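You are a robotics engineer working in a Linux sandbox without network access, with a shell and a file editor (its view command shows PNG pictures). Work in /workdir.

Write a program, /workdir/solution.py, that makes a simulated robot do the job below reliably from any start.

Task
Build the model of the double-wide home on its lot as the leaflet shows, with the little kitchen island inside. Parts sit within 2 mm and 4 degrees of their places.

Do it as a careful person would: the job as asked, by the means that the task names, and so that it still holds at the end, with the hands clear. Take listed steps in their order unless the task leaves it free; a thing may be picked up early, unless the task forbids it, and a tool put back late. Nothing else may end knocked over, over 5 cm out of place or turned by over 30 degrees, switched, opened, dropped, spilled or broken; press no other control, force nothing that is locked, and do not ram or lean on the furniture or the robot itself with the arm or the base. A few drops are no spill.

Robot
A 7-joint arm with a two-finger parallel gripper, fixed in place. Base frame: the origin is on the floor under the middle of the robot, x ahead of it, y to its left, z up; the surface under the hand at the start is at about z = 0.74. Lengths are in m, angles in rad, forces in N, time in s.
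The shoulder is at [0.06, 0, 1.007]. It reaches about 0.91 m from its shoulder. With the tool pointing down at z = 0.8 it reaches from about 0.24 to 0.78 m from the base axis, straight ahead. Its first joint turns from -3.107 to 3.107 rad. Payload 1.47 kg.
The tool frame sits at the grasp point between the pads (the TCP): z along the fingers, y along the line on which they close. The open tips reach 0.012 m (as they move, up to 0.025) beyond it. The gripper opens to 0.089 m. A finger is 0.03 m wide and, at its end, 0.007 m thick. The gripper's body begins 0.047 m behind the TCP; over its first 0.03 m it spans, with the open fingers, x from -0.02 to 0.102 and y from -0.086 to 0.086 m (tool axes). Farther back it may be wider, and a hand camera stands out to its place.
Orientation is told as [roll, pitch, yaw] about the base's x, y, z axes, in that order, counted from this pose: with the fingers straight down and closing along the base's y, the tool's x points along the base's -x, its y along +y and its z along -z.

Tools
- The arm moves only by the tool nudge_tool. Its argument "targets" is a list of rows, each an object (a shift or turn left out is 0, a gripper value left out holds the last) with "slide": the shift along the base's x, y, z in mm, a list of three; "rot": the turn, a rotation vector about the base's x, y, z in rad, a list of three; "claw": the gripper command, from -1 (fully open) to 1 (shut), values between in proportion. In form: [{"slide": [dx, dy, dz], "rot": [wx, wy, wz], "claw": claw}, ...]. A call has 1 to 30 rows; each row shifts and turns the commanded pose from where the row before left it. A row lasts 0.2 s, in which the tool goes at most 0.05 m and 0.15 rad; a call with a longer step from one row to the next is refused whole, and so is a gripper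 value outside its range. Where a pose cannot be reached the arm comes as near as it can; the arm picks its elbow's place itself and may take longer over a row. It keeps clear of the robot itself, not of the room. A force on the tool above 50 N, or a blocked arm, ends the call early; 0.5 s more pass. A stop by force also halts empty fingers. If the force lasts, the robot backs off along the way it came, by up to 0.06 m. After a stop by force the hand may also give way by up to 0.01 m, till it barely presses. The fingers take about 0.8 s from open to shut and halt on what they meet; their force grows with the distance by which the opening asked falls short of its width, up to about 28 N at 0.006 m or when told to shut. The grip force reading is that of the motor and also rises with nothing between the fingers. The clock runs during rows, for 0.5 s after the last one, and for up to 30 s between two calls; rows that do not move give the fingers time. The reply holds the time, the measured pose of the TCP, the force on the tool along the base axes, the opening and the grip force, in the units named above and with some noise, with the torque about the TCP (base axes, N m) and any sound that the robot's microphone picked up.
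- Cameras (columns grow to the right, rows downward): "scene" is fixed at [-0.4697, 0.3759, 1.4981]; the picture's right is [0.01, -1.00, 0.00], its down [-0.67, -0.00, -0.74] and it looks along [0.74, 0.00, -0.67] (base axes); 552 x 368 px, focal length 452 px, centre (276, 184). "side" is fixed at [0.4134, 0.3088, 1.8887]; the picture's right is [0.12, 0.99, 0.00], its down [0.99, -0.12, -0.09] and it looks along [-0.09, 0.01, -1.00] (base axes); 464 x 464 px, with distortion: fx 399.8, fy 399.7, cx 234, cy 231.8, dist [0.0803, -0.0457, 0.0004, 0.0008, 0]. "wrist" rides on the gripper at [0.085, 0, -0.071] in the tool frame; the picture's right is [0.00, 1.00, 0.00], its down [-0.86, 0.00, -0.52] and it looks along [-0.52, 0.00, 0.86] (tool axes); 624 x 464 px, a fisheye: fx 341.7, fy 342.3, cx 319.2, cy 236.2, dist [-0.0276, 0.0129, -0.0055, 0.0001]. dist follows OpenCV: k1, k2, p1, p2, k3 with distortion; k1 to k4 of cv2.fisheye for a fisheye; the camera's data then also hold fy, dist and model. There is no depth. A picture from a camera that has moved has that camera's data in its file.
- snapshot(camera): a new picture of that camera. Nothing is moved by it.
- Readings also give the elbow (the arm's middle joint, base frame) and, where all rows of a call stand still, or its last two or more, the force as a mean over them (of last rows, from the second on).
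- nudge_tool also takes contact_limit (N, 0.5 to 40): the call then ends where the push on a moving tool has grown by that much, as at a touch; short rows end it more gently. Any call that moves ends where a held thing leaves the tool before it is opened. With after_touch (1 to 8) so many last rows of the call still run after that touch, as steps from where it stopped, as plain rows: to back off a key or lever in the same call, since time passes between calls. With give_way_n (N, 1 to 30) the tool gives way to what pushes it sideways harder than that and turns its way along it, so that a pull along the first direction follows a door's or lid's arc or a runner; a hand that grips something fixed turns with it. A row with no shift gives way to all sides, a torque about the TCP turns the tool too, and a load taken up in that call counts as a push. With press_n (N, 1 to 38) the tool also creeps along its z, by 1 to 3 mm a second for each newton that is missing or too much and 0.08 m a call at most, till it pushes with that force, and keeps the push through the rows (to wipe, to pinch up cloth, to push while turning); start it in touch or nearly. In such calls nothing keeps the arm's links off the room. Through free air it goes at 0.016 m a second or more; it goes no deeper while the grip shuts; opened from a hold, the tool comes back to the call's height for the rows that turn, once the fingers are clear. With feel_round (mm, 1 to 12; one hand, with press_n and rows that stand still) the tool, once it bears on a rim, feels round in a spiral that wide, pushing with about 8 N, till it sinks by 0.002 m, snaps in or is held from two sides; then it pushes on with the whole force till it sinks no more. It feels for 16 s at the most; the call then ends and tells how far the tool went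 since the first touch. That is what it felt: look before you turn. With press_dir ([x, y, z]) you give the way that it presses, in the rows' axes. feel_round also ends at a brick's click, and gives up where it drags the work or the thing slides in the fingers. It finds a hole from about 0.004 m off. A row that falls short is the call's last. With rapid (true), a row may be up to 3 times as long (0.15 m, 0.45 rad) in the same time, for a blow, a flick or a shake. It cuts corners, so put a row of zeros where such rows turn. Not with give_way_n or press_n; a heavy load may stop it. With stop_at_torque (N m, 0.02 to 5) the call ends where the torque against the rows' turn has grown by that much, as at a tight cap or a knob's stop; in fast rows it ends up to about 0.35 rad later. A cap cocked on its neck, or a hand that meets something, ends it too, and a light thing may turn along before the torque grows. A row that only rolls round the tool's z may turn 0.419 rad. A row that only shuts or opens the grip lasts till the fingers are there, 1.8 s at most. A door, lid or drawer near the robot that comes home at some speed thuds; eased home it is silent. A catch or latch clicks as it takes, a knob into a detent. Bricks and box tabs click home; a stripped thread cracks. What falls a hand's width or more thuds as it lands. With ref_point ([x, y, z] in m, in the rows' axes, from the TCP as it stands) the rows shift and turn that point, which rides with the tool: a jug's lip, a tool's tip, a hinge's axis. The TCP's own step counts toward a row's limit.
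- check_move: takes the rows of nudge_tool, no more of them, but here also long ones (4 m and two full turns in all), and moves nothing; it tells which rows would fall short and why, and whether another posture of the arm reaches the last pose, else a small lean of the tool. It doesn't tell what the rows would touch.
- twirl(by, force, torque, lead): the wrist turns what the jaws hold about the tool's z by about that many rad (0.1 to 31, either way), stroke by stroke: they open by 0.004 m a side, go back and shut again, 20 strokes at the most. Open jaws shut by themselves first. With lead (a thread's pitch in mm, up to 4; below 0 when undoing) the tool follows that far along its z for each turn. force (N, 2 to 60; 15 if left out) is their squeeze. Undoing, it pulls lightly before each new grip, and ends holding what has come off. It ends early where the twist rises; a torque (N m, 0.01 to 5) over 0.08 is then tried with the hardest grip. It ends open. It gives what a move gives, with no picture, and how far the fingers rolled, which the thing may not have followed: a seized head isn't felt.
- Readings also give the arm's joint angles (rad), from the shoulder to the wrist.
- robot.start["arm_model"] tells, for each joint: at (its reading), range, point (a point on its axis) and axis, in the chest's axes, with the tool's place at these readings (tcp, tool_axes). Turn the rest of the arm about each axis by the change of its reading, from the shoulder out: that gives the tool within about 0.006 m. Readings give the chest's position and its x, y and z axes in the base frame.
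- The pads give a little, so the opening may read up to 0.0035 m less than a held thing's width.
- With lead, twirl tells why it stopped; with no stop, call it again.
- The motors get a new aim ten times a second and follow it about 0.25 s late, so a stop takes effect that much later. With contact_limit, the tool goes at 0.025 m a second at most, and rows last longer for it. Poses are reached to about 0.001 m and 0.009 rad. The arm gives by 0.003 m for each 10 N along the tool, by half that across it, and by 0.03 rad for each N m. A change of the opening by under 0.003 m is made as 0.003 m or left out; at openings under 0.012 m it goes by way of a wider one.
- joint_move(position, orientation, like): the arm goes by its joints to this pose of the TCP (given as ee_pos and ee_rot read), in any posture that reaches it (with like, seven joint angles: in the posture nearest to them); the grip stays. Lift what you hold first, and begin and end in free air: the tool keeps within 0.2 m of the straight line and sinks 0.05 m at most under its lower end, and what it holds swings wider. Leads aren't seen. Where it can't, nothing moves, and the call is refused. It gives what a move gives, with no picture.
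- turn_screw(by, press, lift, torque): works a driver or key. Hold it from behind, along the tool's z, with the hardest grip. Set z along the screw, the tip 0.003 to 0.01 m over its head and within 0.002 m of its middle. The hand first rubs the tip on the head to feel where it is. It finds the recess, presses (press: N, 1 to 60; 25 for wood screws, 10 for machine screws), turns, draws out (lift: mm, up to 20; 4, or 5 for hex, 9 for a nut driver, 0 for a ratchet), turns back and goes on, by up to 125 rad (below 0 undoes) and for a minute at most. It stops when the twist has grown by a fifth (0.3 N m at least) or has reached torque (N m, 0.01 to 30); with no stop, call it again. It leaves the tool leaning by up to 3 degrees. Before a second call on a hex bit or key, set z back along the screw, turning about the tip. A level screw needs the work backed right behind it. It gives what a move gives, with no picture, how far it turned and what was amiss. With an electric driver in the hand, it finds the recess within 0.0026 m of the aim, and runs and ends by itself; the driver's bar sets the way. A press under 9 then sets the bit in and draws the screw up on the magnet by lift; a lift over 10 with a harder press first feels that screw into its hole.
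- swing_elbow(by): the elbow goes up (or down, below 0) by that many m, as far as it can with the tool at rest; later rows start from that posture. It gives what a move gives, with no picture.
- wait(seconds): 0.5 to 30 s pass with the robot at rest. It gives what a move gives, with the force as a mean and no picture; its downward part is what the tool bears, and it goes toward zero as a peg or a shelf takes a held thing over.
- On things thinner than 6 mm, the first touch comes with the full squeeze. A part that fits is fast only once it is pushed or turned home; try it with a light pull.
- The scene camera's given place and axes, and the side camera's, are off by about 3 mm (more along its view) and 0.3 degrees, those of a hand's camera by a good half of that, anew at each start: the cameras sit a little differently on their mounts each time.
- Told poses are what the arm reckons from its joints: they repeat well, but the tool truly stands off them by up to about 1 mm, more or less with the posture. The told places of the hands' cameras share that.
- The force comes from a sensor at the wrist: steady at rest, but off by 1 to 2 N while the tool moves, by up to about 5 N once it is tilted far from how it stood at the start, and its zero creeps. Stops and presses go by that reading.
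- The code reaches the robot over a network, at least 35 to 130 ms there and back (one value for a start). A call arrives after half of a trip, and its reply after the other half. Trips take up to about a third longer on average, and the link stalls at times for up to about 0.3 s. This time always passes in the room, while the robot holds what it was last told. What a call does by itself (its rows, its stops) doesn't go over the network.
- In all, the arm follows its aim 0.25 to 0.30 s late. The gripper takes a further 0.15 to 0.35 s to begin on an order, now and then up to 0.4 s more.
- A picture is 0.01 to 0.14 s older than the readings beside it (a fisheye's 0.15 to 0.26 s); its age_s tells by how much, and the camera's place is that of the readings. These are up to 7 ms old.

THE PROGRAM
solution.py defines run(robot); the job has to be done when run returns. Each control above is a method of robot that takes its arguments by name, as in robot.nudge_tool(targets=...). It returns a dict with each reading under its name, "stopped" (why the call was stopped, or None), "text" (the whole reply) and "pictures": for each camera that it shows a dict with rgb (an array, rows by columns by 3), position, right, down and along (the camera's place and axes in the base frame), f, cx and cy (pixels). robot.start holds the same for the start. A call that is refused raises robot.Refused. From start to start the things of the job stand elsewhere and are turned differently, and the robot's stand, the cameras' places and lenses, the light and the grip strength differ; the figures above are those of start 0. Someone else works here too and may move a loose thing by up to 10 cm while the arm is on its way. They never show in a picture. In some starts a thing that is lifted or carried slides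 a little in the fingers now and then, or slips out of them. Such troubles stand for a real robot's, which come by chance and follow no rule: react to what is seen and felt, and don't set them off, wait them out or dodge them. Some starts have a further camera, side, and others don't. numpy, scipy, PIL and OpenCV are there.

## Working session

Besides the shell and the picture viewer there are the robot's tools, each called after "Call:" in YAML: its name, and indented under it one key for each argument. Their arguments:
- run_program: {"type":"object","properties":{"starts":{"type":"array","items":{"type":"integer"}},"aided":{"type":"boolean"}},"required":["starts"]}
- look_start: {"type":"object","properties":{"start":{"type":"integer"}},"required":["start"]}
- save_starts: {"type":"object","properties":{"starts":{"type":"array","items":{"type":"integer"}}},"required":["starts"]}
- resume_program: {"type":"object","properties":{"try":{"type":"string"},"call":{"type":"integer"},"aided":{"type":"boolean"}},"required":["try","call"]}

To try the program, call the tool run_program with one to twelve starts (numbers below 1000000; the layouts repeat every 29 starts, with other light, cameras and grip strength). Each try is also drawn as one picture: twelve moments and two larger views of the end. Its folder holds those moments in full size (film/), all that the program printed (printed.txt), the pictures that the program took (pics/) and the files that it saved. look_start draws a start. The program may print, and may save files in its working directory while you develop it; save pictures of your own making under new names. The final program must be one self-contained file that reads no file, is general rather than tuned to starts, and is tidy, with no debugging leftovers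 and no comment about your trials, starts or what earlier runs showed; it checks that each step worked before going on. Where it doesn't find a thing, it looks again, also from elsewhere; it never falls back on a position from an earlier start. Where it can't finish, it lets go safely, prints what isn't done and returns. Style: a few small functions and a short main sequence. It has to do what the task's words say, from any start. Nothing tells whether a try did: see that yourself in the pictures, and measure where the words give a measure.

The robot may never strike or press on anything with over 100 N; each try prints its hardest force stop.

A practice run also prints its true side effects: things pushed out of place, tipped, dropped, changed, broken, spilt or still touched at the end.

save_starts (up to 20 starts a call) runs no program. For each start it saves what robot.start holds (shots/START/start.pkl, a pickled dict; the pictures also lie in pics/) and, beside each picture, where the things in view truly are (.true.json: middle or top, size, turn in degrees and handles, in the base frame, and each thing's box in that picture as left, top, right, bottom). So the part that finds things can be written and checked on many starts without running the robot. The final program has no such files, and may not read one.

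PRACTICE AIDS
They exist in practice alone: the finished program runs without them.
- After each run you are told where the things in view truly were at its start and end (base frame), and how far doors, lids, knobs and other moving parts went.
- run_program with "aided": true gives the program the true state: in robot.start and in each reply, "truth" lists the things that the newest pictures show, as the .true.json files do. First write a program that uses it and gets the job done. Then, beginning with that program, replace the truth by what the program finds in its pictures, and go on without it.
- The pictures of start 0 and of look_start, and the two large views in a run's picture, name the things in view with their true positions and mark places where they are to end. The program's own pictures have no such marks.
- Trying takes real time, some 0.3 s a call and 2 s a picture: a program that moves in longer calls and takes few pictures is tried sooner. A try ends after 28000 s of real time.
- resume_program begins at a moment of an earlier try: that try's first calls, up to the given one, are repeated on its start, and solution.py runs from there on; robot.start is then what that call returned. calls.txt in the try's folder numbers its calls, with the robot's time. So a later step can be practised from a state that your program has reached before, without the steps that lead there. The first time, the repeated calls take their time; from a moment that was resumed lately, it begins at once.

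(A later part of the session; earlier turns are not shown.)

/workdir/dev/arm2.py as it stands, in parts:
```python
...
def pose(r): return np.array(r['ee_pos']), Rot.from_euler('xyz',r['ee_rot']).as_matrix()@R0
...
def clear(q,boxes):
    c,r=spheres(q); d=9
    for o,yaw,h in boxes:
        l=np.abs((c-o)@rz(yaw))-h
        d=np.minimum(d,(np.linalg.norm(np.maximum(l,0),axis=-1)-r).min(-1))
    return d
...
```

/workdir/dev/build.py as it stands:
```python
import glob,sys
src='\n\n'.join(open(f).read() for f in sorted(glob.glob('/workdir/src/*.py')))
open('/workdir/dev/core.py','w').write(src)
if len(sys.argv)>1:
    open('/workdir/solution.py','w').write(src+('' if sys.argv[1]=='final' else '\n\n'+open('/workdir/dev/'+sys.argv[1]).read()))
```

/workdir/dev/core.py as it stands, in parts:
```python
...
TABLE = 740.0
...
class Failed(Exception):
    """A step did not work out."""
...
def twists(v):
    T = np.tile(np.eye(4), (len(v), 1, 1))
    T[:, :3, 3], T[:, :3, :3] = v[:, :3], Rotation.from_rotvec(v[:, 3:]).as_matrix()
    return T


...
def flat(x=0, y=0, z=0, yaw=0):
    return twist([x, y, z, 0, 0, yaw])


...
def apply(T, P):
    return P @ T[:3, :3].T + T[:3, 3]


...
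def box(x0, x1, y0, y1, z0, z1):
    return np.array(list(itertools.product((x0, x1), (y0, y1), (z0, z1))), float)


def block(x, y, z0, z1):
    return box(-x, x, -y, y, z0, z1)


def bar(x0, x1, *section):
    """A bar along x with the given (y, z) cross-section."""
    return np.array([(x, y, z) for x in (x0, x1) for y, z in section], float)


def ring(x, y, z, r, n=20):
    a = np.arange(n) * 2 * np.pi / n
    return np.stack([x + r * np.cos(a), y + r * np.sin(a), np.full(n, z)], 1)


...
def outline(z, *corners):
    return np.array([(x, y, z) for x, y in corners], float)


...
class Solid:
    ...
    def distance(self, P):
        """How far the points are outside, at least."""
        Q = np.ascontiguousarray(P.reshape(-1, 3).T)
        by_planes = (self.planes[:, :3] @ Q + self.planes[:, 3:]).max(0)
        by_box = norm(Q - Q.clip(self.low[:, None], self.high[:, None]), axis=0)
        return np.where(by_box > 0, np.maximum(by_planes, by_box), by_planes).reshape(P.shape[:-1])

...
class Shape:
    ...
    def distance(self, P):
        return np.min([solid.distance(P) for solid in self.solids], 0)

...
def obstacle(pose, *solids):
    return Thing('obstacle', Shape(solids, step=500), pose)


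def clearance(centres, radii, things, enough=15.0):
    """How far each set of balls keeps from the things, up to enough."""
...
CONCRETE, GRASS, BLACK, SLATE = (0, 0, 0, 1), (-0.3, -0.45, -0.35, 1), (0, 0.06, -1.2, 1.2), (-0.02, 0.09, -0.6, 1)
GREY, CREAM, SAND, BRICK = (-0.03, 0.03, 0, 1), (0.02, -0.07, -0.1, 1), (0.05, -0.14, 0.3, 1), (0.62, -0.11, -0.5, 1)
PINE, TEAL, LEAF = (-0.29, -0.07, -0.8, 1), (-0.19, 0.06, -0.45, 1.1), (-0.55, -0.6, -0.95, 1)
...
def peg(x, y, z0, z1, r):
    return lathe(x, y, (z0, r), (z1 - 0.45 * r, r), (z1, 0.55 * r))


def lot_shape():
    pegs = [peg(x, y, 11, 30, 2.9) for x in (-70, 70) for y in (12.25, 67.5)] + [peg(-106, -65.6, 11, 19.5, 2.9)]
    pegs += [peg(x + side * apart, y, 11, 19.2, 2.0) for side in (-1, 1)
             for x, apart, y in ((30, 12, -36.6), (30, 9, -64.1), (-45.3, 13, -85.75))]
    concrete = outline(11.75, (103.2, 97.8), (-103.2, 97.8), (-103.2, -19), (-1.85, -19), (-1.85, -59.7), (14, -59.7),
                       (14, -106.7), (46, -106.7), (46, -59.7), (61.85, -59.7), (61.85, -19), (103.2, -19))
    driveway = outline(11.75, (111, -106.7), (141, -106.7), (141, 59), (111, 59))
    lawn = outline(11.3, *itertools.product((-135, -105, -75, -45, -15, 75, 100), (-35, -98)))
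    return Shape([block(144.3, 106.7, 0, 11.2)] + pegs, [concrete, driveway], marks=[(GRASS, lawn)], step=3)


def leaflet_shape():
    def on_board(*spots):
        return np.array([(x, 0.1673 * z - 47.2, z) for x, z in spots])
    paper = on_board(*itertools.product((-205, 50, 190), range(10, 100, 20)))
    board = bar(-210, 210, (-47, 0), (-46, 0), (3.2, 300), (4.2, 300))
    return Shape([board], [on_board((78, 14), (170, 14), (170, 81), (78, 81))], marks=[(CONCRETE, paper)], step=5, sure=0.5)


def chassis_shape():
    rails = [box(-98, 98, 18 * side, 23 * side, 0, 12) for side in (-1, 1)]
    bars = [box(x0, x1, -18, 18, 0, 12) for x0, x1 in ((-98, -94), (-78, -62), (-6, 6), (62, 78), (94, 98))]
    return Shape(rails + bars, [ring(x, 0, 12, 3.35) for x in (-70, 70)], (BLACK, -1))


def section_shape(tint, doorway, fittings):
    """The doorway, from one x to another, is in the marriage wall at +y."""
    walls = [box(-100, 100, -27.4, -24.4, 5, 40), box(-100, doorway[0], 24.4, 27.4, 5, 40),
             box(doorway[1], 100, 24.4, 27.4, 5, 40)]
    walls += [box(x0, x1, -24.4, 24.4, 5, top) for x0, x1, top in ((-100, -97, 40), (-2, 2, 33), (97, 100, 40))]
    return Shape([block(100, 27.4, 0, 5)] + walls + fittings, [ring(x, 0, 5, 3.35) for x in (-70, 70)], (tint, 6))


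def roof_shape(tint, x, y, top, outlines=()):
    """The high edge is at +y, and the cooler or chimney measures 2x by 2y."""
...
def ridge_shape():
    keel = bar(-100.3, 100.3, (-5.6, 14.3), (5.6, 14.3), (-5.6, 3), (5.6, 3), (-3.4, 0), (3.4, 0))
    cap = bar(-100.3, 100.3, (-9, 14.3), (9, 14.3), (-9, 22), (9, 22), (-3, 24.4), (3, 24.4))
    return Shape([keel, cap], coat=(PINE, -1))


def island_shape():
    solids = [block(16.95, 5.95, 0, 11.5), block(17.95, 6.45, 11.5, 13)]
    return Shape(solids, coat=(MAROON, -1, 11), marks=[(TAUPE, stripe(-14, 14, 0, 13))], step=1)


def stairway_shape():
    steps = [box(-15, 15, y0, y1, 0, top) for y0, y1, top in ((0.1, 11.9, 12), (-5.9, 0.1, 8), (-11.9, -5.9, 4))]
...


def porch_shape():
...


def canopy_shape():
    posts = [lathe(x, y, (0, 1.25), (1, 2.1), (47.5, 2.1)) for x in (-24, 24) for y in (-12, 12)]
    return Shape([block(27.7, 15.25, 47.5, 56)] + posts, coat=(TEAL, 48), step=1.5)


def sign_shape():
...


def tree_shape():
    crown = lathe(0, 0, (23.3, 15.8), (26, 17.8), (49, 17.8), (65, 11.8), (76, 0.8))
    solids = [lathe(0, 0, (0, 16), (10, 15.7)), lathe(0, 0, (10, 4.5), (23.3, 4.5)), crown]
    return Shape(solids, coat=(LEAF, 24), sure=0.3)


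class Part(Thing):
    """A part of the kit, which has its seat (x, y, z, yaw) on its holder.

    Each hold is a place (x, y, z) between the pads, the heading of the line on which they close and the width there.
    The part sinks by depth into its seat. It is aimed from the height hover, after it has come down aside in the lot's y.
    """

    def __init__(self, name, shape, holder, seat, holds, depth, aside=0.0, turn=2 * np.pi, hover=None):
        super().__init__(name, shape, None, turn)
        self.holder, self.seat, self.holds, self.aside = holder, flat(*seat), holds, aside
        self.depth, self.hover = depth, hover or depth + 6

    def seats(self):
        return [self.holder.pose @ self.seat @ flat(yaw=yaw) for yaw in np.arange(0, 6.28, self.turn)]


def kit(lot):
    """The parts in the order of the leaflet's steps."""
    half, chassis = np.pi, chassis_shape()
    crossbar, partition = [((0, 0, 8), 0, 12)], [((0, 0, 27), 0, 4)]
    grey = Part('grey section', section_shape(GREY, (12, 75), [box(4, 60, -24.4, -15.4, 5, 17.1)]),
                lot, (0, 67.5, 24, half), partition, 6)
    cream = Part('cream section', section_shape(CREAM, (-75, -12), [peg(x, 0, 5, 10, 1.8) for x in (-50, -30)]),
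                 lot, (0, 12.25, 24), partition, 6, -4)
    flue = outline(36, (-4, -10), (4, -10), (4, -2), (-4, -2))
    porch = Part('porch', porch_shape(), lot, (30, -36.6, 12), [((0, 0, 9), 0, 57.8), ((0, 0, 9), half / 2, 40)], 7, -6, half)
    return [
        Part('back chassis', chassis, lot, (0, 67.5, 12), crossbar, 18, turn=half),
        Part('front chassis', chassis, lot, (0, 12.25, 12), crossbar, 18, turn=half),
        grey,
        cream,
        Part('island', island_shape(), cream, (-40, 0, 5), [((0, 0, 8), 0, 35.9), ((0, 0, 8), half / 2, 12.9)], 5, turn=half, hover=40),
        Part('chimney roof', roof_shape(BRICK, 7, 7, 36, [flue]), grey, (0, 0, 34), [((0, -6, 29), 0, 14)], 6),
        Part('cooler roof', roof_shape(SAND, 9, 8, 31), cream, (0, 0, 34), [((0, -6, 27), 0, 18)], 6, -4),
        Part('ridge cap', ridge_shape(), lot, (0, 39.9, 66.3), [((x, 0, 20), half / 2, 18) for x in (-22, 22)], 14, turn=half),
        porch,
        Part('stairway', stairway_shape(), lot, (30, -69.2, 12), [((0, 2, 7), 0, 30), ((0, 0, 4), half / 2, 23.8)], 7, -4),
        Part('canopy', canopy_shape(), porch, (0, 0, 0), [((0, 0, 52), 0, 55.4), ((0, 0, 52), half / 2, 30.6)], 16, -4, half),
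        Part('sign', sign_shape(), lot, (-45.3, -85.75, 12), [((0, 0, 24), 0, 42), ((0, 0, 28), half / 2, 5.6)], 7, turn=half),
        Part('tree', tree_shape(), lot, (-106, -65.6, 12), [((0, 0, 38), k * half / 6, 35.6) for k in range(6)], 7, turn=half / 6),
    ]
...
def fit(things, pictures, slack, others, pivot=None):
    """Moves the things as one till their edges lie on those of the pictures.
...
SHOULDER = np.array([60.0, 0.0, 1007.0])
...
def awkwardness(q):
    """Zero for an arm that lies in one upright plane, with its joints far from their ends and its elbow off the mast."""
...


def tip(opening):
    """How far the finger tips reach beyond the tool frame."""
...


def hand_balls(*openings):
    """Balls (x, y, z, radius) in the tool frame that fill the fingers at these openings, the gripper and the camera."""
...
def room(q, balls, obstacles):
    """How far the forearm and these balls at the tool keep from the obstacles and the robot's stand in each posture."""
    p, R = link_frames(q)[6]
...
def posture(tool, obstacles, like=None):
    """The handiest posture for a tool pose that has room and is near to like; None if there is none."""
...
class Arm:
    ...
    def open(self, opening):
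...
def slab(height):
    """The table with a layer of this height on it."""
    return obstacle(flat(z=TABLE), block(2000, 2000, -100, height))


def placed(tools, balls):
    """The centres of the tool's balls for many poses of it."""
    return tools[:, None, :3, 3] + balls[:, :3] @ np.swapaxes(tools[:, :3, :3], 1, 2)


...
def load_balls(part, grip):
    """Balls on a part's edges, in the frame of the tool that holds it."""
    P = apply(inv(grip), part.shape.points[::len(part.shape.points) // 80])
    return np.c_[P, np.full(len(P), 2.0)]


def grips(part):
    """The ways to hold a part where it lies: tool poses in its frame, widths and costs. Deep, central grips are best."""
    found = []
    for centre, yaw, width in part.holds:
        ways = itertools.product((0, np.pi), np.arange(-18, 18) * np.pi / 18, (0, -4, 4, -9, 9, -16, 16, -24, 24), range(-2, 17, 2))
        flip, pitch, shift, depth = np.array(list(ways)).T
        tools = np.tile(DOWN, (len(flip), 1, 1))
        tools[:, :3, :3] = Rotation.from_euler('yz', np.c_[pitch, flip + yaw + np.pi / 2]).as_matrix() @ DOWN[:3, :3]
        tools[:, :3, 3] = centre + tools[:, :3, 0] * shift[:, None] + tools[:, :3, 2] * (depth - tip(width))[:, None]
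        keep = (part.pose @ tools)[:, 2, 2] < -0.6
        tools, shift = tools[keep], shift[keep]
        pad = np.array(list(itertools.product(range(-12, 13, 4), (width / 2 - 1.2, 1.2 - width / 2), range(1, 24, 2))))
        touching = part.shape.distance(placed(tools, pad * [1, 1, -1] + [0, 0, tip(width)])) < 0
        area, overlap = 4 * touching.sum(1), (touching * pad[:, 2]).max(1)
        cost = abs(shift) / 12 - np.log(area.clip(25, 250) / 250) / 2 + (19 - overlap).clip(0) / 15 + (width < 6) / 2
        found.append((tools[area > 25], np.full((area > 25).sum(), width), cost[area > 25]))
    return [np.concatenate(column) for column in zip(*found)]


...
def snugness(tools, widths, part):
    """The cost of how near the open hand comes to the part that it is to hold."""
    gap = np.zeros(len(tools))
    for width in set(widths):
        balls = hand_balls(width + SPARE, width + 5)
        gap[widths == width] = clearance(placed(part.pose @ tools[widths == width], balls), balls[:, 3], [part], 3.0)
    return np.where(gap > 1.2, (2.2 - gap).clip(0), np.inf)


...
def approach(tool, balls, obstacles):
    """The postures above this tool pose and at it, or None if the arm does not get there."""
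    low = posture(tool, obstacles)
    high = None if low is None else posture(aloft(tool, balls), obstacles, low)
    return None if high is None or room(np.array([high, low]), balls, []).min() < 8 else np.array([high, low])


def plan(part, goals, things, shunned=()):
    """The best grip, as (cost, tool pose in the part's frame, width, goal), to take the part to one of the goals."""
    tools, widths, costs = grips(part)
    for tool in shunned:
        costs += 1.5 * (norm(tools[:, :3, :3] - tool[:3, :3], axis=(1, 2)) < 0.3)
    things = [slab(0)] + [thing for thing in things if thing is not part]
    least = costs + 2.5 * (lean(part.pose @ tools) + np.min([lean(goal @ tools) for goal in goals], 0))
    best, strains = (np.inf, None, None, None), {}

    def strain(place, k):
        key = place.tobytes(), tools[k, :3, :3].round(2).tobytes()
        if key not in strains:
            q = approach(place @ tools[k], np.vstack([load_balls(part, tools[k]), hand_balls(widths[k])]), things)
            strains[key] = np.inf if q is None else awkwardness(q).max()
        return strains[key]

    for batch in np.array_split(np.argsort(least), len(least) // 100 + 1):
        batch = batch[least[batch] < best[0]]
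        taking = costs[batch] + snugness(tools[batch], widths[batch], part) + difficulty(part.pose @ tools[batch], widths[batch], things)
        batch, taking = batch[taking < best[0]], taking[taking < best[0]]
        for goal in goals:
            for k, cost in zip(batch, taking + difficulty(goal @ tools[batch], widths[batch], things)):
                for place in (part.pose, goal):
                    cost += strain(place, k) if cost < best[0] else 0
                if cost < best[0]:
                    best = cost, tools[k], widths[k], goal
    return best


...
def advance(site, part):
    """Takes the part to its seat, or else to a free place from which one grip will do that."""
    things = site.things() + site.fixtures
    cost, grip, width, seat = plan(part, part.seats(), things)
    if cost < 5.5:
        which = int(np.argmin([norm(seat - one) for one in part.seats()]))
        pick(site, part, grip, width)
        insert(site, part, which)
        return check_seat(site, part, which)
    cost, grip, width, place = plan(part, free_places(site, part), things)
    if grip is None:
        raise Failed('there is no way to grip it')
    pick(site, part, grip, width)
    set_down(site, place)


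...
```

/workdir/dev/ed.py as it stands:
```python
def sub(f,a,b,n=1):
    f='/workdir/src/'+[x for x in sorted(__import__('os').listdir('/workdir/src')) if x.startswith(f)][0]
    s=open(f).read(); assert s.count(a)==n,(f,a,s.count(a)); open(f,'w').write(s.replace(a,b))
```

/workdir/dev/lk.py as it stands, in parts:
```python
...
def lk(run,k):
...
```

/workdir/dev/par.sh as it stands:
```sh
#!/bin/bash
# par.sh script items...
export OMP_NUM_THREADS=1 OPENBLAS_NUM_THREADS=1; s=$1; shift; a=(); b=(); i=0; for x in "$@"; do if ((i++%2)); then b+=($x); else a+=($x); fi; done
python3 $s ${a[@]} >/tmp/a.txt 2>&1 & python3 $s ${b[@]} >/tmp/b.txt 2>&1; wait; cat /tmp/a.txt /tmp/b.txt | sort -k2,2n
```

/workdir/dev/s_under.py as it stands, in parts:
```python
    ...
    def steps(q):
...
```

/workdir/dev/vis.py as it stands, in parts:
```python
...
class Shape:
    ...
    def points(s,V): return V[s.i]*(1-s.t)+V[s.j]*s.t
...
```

```bash
cd /workdir; grep -h REFUSED runs/*/trace.txt | cut -c1-220 | sort | uniq -c | sort -rn | head; grep -h FAILED runs/*/trace.txt | sed 's/.*FAILED//' | sort | uniq -c | sort -rn; grep -h "PRESS\|TOUCH" runs/019_start13/trace.txt | head -30; cat dev/t16.py | head -30
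```

```text
     31  it slipped out of the fingers
      8  something has been moved
      8  it does not sit in its place
      7  the lot is not where it was
      6  there is no free way
      6  it does not go home
      5  the fingers did not close on it
      4  the hand met something on its way
      1  the part does not sit in the fingers as it did
      1  the lot and its leaflet are not in sight
[59 t115 c35]    PRESS 8 {} from -0.5 to -0.5 [0.1 0. ]
[91 t158 c37]    PRESS 8 {} from -0.1 to -0.2 [0. 0.]
[124 t202 c39]    PRESS 8 {} from 0.0 to -0.1 [0. 0.]
[156 t243 c42]    PRESS 8 {} from 0.1 to 0.1 [-0.1  0. ]
[186 t294 c44]    PRESS 5 {'feel_round': 4} from 2.9 to -2.2 [-1.6  0.8]
[187 t296 c44]    PRESS 8 {} from -2.2 to -2.2 [0.1 0.1]
[219 t336 c47]    PRESS 8 {} from 0.6 to 0.1 [1.2 0. ]
[252 t379 c50]    PRESS 8 {} from -0.3 to -0.3 [0.2 0. ]
[288 t426 c53]    PRESS 8 {} from 0.6 to -0.4 [ 0.2 -0.2]
[344 t505 c57]    PRESS 8 {} from 0.2 to -0.1 [0. 0.]
from data import *
from tr import truth
for s in map(int,sys.argv[1:]):
    T=[t for t in truth(s) if t['name'] in SHAPES]; by=lambda n:[tp(t) for t in T if t['name']==n]
    lot=Thing('lot',SHAPES['model lot'],by('model lot')[0]); L=(by('model leaflet') or [lot.pose@flat(0,185)])[0]
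    fixed=[obstacle(L,bar(-210,210,(-47,0),(47,0),(3,300),(8,300)),box(-2000,2000,112,500,0,1000),box(-2000,2000,96,500,0,68))]
    parts=kit(lot); line=[]; t0=time.time()
    for p in parts:
        c=by(NAME.get(p.name,p.name)); p.pose=c[-1 if p.name=='front chassis' else 0] if c else None
    for p in parts:
        if p.pose is None: p.pose=p.seats()[0]; line.append('?'); continue
        c,g,w,goal=plan(p,p.seats(),[lot]+fixed+[u for u in parts if u.pose is not None])
        r=norm(p.pose[:2,3]-SHOULDER[:2])
        if g is None: line.append(f'{p.name[:6]}:NONE(r{r:.0f})'); goal=p.seats()[0]
        else:
            W=inv(lot.pose)@goal@g; line.append(f'{p.name[:6]}:{c:.1f}'+'RBLF'[int(round(heading(W)/np.pi*2))%4]+(f'{np.degrees(np.arcsin(W[2,0])):+.0f}' if abs(W[2,0])>.01 else ''))
        p.pose=goal
    print(s,f'{time.time()-t0:.0f}s',*line,flush=True)
```

```bash
cd /workdir; python3 - <<'E'
s=open('src/20_kit.py').read()
a=s.index('class Part(Thing):')
s=s[:a]+'''class Part(Thing):
    """A part of the kit, which has its seat (x, y, z, yaw) on its holder and sinks into it by depth.

    Each hold is a place between the pads, the line on which they close and the width there. The spare holds
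    are for a part that has tumbled. The part comes down aside in the lot's y and is aimed from the height hover.
    """

    def __init__(self, name, shape, holder, seat, depth, holds, spare, aside=0.0, turn=2 * np.pi, hover=None):
        super().__init__(name, shape, None, turn)
        self.holder, self.seat, self.depth, self.hover, self.aside = holder, flat(*seat), depth, hover or depth + 10, aside
        self.holds, self.shunned = [(*hold, 0.0) for hold in holds] + [(*hold, 1.5) for hold in spare], []

    def seats(self):
        return [self.holder.pose @ self.seat @ flat(yaw=yaw) for yaw in np.arange(0, 6.28, self.turn)]

    def seated(self):
        """Whether it is in its seat, on a holder that is in its own."""
        if self.pose is None or self.holder.pose is None or isinstance(self.holder, Part) and not self.holder.seated():
            return False
        return min(self.offset(seat) for seat in self.seats()) < 2.6

    def offset(self, pose):
        """How far its corners are from where they would be in this pose."""
        return norm(apply(self.pose - pose, self.shape.corners), axis=1).max()


def kit(lot):
    """The parts in the order of the leaflet's steps."""
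    half, (X, Y, Z), chassis = np.pi, np.eye(3), chassis_shape()
    by_crossbar = [((0, 0, 8), X, 12)], [((0, 0, 6), Y, 46), ((0, 18, 6), Z, 12), ((0, -18, 6), Z, 12)]
    by_partition = [((0, 0, 27), X, 4)], [((0, 0, 20), Y, 54.8), ((0, 18, 20), Z, 40), ((0, -18, 20), Z, 40)]
    by_eaves = (0, -1.75, 9), Y, 58.5
    grey = Part('grey section', section_shape(GREY, (12, 75), [box(4, 60, -24.4, -15.4, 5, 17.1)]),
                lot, (0, 67.5, 24, half), 6, *by_partition)
    cream = Part('cream section', section_shape(CREAM, (-75, -12), [peg(x, 0, 5, 10, 1.8) for x in (-50, -30)]),
                 lot, (0, 12.25, 24), 6, *by_partition, -4)
    flue = outline(36, (-4, -10), (4, -10), (4, -2), (-4, -2))
    porch = Part('porch', porch_shape(), lot, (30, -36.6, 12), 7.2,
                 [((0, 0, 9), X, 57.8), ((0, 0, 9), Y, 40)], [((0, 0, 8), Z, 16)], -6, half)
    return [
        Part('back chassis', chassis, lot, (0, 67.5, 12), 18, *by_crossbar, turn=half),
        Part('front chassis', chassis, lot, (0, 12.25, 12), 18, *by_crossbar, turn=half),
        grey,
        cream,
        Part('island', island_shape(), cream, (-40, 0, 5), 5,
             [((0, 0, 8), X, 35.9), ((0, 0, 8), Y, 12.9)], [((0, 0, 6.5), Z, 13)], turn=half, hover=40),
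        Part('chimney roof', roof_shape(BRICK, 7, 7, 36, [flue]), grey, (0, 0, 34), 6,
             [((0, -6, 29), X, 14)], [by_eaves, ((0, -6, 18), Z, 36)]),
        Part('cooler roof', roof_shape(SAND, 9, 8, 31), cream, (0, 0, 34), 6,
             [((0, -6, 27), X, 18)], [by_eaves, ((0, -6, 15.5), Z, 31)], -4),
        Part('ridge cap', ridge_shape(), lot, (0, 39.9, 66.3), 14,
             [((x, 0, 20), Y, 18) for x in (-22, 22)], [((x, 0, 12.2), Z, 24.4) for x in (-22, 22)], turn=half),
        porch,
        Part('stairway', stairway_shape(), lot, (30, -69.2, 12), 7.2,
             [((0, 2, 7), X, 30), ((0, 0, 4), Y, 23.8)], [((0, 5, 6), Z, 12)], -4),
        Part('canopy', canopy_shape(), porch, (0, 0, 0), 16,
             [((0, 0, 52), X, 55.4), ((0, 0, 52), Y, 30.6)], [((0, 0, 51.75), Z, 8.5)], -4, half),
        Part('sign', sign_shape(), lot, (-45.3, -85.75, 12), 7.2,
             [((0, 0, 24), X, 42), ((0, 0, 28), Y, 5.6)], [((0, 0, 6), X, 42), ((0, 0, 18), Z, 36)], turn=half),
        Part('tree', tree_shape(), lot, (-106, -65.6, 12), 7.5,
             [((0, 0, 38), axis, 35.6) for axis in ring(0, 0, 0, 1, 12)[:6]], [], turn=half / 6),
    ]
'''
s=s.replace("marks=[(GRASS, lawn)], step=3)","marks=[(GRASS, lawn)], step=3, sure=0.34)").replace("step=5, sure=0.5)","step=5, sure=0.42)")
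s=s.replace("coat=(TEAL, 48), step=1.5)","coat=(TEAL, 48), step=1.5, sure=0.3)").replace("sure=0.3)\n\n\nclass","sure=0.2)\n\n\nclass")
open('src/20_kit.py','w').write(s)
E
cat > src/50_plan.py <<'E'
# ---------------------------------------------------------------- choosing a grip

SPARE = 10.0
CRUISE = 115.0
RETREAT = 30.0


def slab(height):
    """The table with a layer of this height on it."""
    return obstacle(flat(z=TABLE), block(2000, 2000, -100, height))


def placed(tools, balls):
    """The centres of the tool's balls for many poses of it."""
    return tools[:, None, :3, 3] + balls[:, :3] @ np.swapaxes(tools[:, :3, :3], 1, 2)


def aloft(tool, balls, height=CRUISE):
    """The tool raised till all its balls are at this height over the table."""
    return flat(z=max(TABLE + height - (apply(tool, balls[:, :3])[:, 2] - balls[:, 3]).min(), 0)) @ tool


def load_balls(part, grip):
    """Balls on a part's edges, in the frame of the tool that holds it."""
    P = apply(inv(grip), part.shape.points[::len(part.shape.points) // 80])
    return np.c_[P, np.full(len(P), 2.0)]


def lean(tools):
    return np.arccos(np.clip(-tools[..., 2, 2], -1, 1))


def grips(part):
    """The ways to hold a part where it lies: tool poses in its frame, widths and costs. Deep, central grips are best."""
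    found = []
    ways = itertools.product((0, np.pi), np.arange(36) * np.pi / 18, (0, -4, 4, -9, 9, -16, 16, -24, 24), range(-2, 17, 2))
    flip, pitch, shift, depth = np.array(list(ways)).T
    for centre, axis, width, extra in part.holds:
        base = Rotation.align_vectors([axis], [[0, 1, 0]])[0]
        tools = twists(np.c_[np.zeros((len(flip), 3)), (base * Rotation.from_euler('zy', np.c_[flip, pitch])).as_rotvec()])
        tools[:, :3, 3] = centre + tools[:, :3, 0] * shift[:, None] + tools[:, :3, 2] * (depth - tip(width))[:, None]
        keep = lean(part.pose @ tools) < 1.1
        pad = np.array(list(itertools.product(range(-12, 13, 4), (width / 2 - 1.2, 1.2 - width / 2), range(1, 24, 2))))
        touching = part.shape.distance(placed(tools[keep], pad * [1, 1, -1] + [0, 0, tip(width)])) < 0
        area = 8 * np.minimum(*(touching[:, pad[:, 1] * side > 0].sum(1) for side in (-1, 1)))
        overlap = (touching * pad[:, 2]).max(1, initial=0)
        cost = abs(shift[keep]) / 12 - np.log(area.clip(25, 250) / 250) / 2 + (19 - overlap).clip(0) / 15 + (width < 6) / 2 + extra
        found.append([column[area > 20] for column in (tools[keep], np.full(len(cost), width), cost)])
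    return [np.concatenate(column) for column in zip(*found)]


def leeway(tools, widths, things, steps, enough, bulk=1.0):
    """How far the open hand keeps from the things when it goes back along its fingers and up by each of the steps."""
    gap = np.where(lean(tools) < 1.1, enough, 0)
    for width in set(widths):
        balls = hand_balls(width + SPARE, width + 5)
        for back, up in steps:
            todo = (widths == width) & (gap > 1)
            if todo.any():
                centres = placed(tools[todo] @ flat(z=-back), balls) + [0, 0, up]
                gap[todo] = np.minimum(gap[todo], clearance(centres, balls[:, 3] * bulk, things, enough))
    return gap


def snugness(tools, widths, part):
    """The cost of how near the open hand comes to the part that it is to hold."""
    gap = leeway(part.pose @ tools, widths, [part], ((0, 0), (15, 0), (RETREAT, 0), (RETREAT, 25), (RETREAT, 70)), 3.0)
    return np.where(gap > 1.2, (2.2 - gap).clip(0), np.inf)


def difficulty(tools, widths, things):
    """The cost of bringing the hand to each of these poses among the things, and up from it; infinite where it does not fit."""
    gap = leeway(tools, widths, things, ((0, 0), (0, 12), (0, 30), (0, 70), (15, 0), (RETREAT, 0), (RETREAT, 30), (RETREAT, 80)), 15.0, 1.15)
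    return 2.5 * lean(tools) + np.where(gap > 1, 1.2 / gap.clip(1), np.inf)


def approach(tool, balls, obstacles, height=CRUISE):
    """The postures above this tool pose and at it, or None if the arm does not get there."""
    low = posture(tool, obstacles)
    high = None if low is None else posture(aloft(tool, balls, height), obstacles, low)
    return None if high is None or room(np.array([high, low]), balls, []).min() < 8 else np.array([high, low])


def plan(part, goals, things):
    """The best grip, as (cost, tool pose in the part's frame, width, goal), to take the part to one of the goals."""
    tools, widths, costs = grips(part)
    for tool in part.shunned:
        costs += 0.6 * (norm(tools[:, :3, :3] - tool[:3, :3], axis=(1, 2)) < 0.3)
    things = [slab(0)] + [thing for thing in things if thing is not part]
    leans = np.min([lean(goal @ tools) for goal in goals], 0)
    order = [k for k in np.argsort(least := costs + 2.5 * (lean(part.pose @ tools) + leans)) if leans[k] < 1.1]
    best, strains = (np.inf, None, None, None), {}

    def strain(place, k):
        key = place.tobytes(), tools[k, :3, :3].round(2).tobytes()
        if key not in strains:
            q = approach(place @ tools[k], np.vstack([load_balls(part, tools[k]), hand_balls(widths[k])]), things)
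            strains[key] = np.inf if q is None else awkwardness(q).max()
        return strains[key]

    for batch in np.array_split(np.array(order, int), len(order) // 100 + 1):
        batch = batch[least[batch] < best[0]]
        taking = costs[batch] + difficulty(part.pose @ tools[batch], widths[batch], things)
        batch, taking = batch[taking < best[0]], taking[taking < best[0]]
        taking += snugness(tools[batch], widths[batch], part)
        batch, taking = batch[taking < best[0]], taking[taking < best[0]]
        for goal in goals:
            for k, cost in zip(batch, taking + difficulty(goal @ tools[batch], widths[batch], things)):
                for place in (part.pose, goal):
                    cost += strain(place, k) if cost < best[0] else 0
                if cost < best[0]:
                    best = cost, tools[k], widths[k], goal
    return best


def free_places(part, rest, table, things):
    """For each of several headings, the pose in which the part would have most room when it rests like this on the table."""
    others, P = [thing for thing in things if thing is not part], load_balls(part, np.eye(4))[::2]
    spots = np.array([flat(x, y) for x in range(-480, 421, 30) for y in range(-260, -119, 35)])
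    places = []
    for yaw in np.arange(8) * np.pi / 4:
        poses = spots @ flat(yaw=yaw) @ rest
        x, y, _ = np.moveaxis(placed(poses, P), -1, 0)
        gaps = np.minimum(clearance(placed(table @ poses, P), 0, others, 70.0), np.min([x + 540, 450 - x, y + 345], (0, 2)))
        merit = gaps - 0.1 * abs(norm((table @ poses)[:, :2, 3] - SHOULDER[:2], axis=1) - 480)
        places += [table @ poses[merit.argmax()]] * (gaps[merit.argmax()] > 12).item()
    return places


def next_move(part, table, things):
    """The grip, width and goal of the best next move of a part, and whether that goal is its seat.

    If no good grip takes it there, it is put down: upright, or else on its side or end, or else as it lies.
    """
    direct = plan(part, part.seats(), things)
    if direct[0] < 5.5:
        return *direct[1:], True
    upright, *others = part.rests()
    level = [axis for _, axis, _, _ in part.holds if not axis[2]]
    halfway = [rest for rest in others if abs(rest[2, 2]) < 0.35 and min(abs(level @ rest[2, :3])) < 0.2]
    for rests in ([upright], halfway, others):
        goals = [place for rest in rests for place in free_places(part, rest, table, things)]
        cost, grip, width, goal = plan(part, goals, things) if goals else (np.inf,) * 4
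        if cost < direct[0]:
            return grip, width, goal, False
        if direct[0] < np.inf:
            return *direct[1:], True
    raise Failed('there is no way to grip it')
E
cat > dev/p1.py <<'E'
from lk import *
import core
p,T=lk('019_start4',8); lot=T['lot']; L=T['leaflet'].pose
fixed=[obstacle(L,bar(-210,210,(-47,0),(47,0),(3,300),(8,300)),box(-2000,2000,112,500,0,1000),box(-2000,2000,96,500,0,68))]
table=L@flat(x=(inv(L)@lot.pose)[0,3]); rnd=np.random.default_rng(1)
_plan=plan; last=[]
def plan(*a):
    r=_plan(*a); last.append(r[0]); return r
core.plan=plan
for i in map(int,sys.argv[1:]):
    parts=kit(lot)
    for q in parts: q.pose=T[q.name].pose
    for q in parts[:i]: q.pose=q.seats()[0]
    P=parts[i]; things=[lot]+fixed+parts; out=[]
    for r in P.rests():
        if apply(r,P.shape.middle)[2]>60: continue
        P.pose=None; pl=free_places(P,r,table,[t for t in things if t.pose is not None]); P.pose=pl[rnd.integers(len(pl))]; line='(%.1f %.1f %.1f)'%tuple(r[2,:3]+0); t0=time.time()
        for step in range(5):
            last.clear()
            try: g,w,goal,seat=next_move(P,table,things)
            except Failed: line+=' NONE'; break
            line+=' w%.0f l%.0f/%.0f c%.1f>'%(w,np.degrees(lean(P.pose@g)),np.degrees(lean(goal@g)),min(last))+('seat' if seat else '(%.1f %.1f %.1f)'%tuple(goal[2,:3].round(1)+0)); P.pose=goal
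            if seat: break
        print('p',i,P.name[:8],line,'%.0fs'%(time.time()-t0),flush=True)
E
cd dev; python3 - <<'E'
from ed import sub
sub('10',"step=2.0, sure=0.45):","step=2.0, sure=0.35):")
E
grep -n "sure=" ../src/20_kit.py; python3 build.py; time ./par.sh p1.py 0 2 4 5 6 7 8 9 10 11 12
```

```text
23:    return Shape([block(144.3, 106.7, 0, 11.2)] + pegs, [concrete, driveway], marks=[(GRASS, lawn)], step=3, sure=0.34)
31:    return Shape([board], [on_board((78, 14), (170, 14), (170, 81), (78, 81))], marks=[(CONCRETE, paper)], step=5, sure=0.42)
81:    return Shape([block(27.7, 15.25, 47.5, 56)] + posts, coat=(TEAL, 48), step=1.5, sure=0.3)
93:    return Shape(solids, coat=(LEAF, 24), sure=0.2)
                                   ^^^^^^^^^^^^^^^^^^^^^^^^^^^^^^^^^^^^^^^^^^^^^^^^^^^^^^^^
                                   ^^^^^^^^^^^^^^^^^^^^^^^^^^^^^^^^^^^^^^^^^^^^^^^^^^^^^^^^
    from core import *
    from core import *
    from data import *
    from data import *
    from lk import *
    from lk import *
    order = [k for k in np.argsort(least := costs + 2.5 * (lean(part.pose @ tools) + leans)) if leans[k] < 1.1]
    order = [k for k in np.argsort(least := costs + 2.5 * (lean(part.pose @ tools) + leans)) if leans[k] < 1.1]
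  File "/workdir/dev/core.py", line 1061
  File "/workdir/dev/core.py", line 1061
  File "/workdir/dev/data.py", line 2, in <module>
  File "/workdir/dev/data.py", line 2, in <module>
  File "/workdir/dev/lk.py", line 1, in <module>
  File "/workdir/dev/lk.py", line 1, in <module>
  File "/workdir/dev/p1.py", line 1, in <module>
  File "/workdir/dev/p1.py", line 1, in <module>
SyntaxError: assignment expression cannot be used in a comprehension iterable expression
SyntaxError: assignment expression cannot be used in a comprehension iterable expression
Traceback (most recent call last):
Traceback (most recent call last):
real	0m0.055s
user	0m0.087s
sys	0m0.015s
```

```bash
cd /workdir/dev; python3 - <<'E'
from ed import sub
sub('50',"""    order = [k for k in np.argsort(least := costs + 2.5 * (lean(part.pose @ tools) + leans)) if leans[k] < 1.1]
""","""    least = np.where(leans < 1.1, costs + 2.5 * (lean(part.pose @ tools) + leans), np.inf)
""")
sub('50',"np.array_split(np.array(order, int), len(order) // 100 + 1)","np.array_split(np.argsort(least), len(least) // 100 + 1)")
E
python3 build.py; time ./par.sh p1.py 0 2 4 5 6 7 8 9 10 11 12
```

```text
                           ~^^^^^^^^
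                           ~^^^^^^^^
    for q in parts: q.pose=T[q.name].pose
    for q in parts: q.pose=T[q.name].pose
  File "/workdir/dev/p1.py", line 12, in <module>
  File "/workdir/dev/p1.py", line 12, in <module>
KeyError: 'island'
KeyError: 'island'
Traceback (most recent call last):
Traceback (most recent call last):
real	0m2.083s
user	0m3.611s
sys	0m0.448s
```

```bash
cd /workdir/dev; sed -i "s/lk('019_start4',8)/lk('019_start13',8)/" p1.py; time ./par.sh p1.py 0 2 4 5 6 7 8 9 10 11 12
```

```text
                    ~~~~~~~~~~~^^^^^^^^^^^^^^^^^^^^^^^^^^^^^^^^^^^^^^^^^^^^^^^^^^^^^
                    ~~~~~~~~~~~^^^^^^^^^^^^^^^^^^^^^^^^^^^^^^^^^^^^^^^^^^^^^^^^^^^^^
    P.pose=None; pl=free_places(P,r,table,[t for t in things if t.pose is not None]); P.pose=pl[rnd.integers(len(pl))]; line='(%.1f %.1f %.1f)'%tuple(r[2,:3]+0); t0=time.time()
    P.pose=None; pl=free_places(P,r,table,[t for t in things if t.pose is not None]); P.pose=pl[rnd.integers(len(pl))]; line='(%.1f %.1f %.1f)'%tuple(r[2,:3]+0); t0=time.time()
  File "/workdir/dev/p1.py", line 17, in <module>
  File "/workdir/dev/p1.py", line 17, in <module>
Traceback (most recent call last):
Traceback (most recent call last):
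TypeError: free_places() takes 2 positional arguments but 4 were given
TypeError: free_places() takes 2 positional arguments but 4 were given
real	0m2.126s
user	0m3.626s
sys	0m0.518s
```

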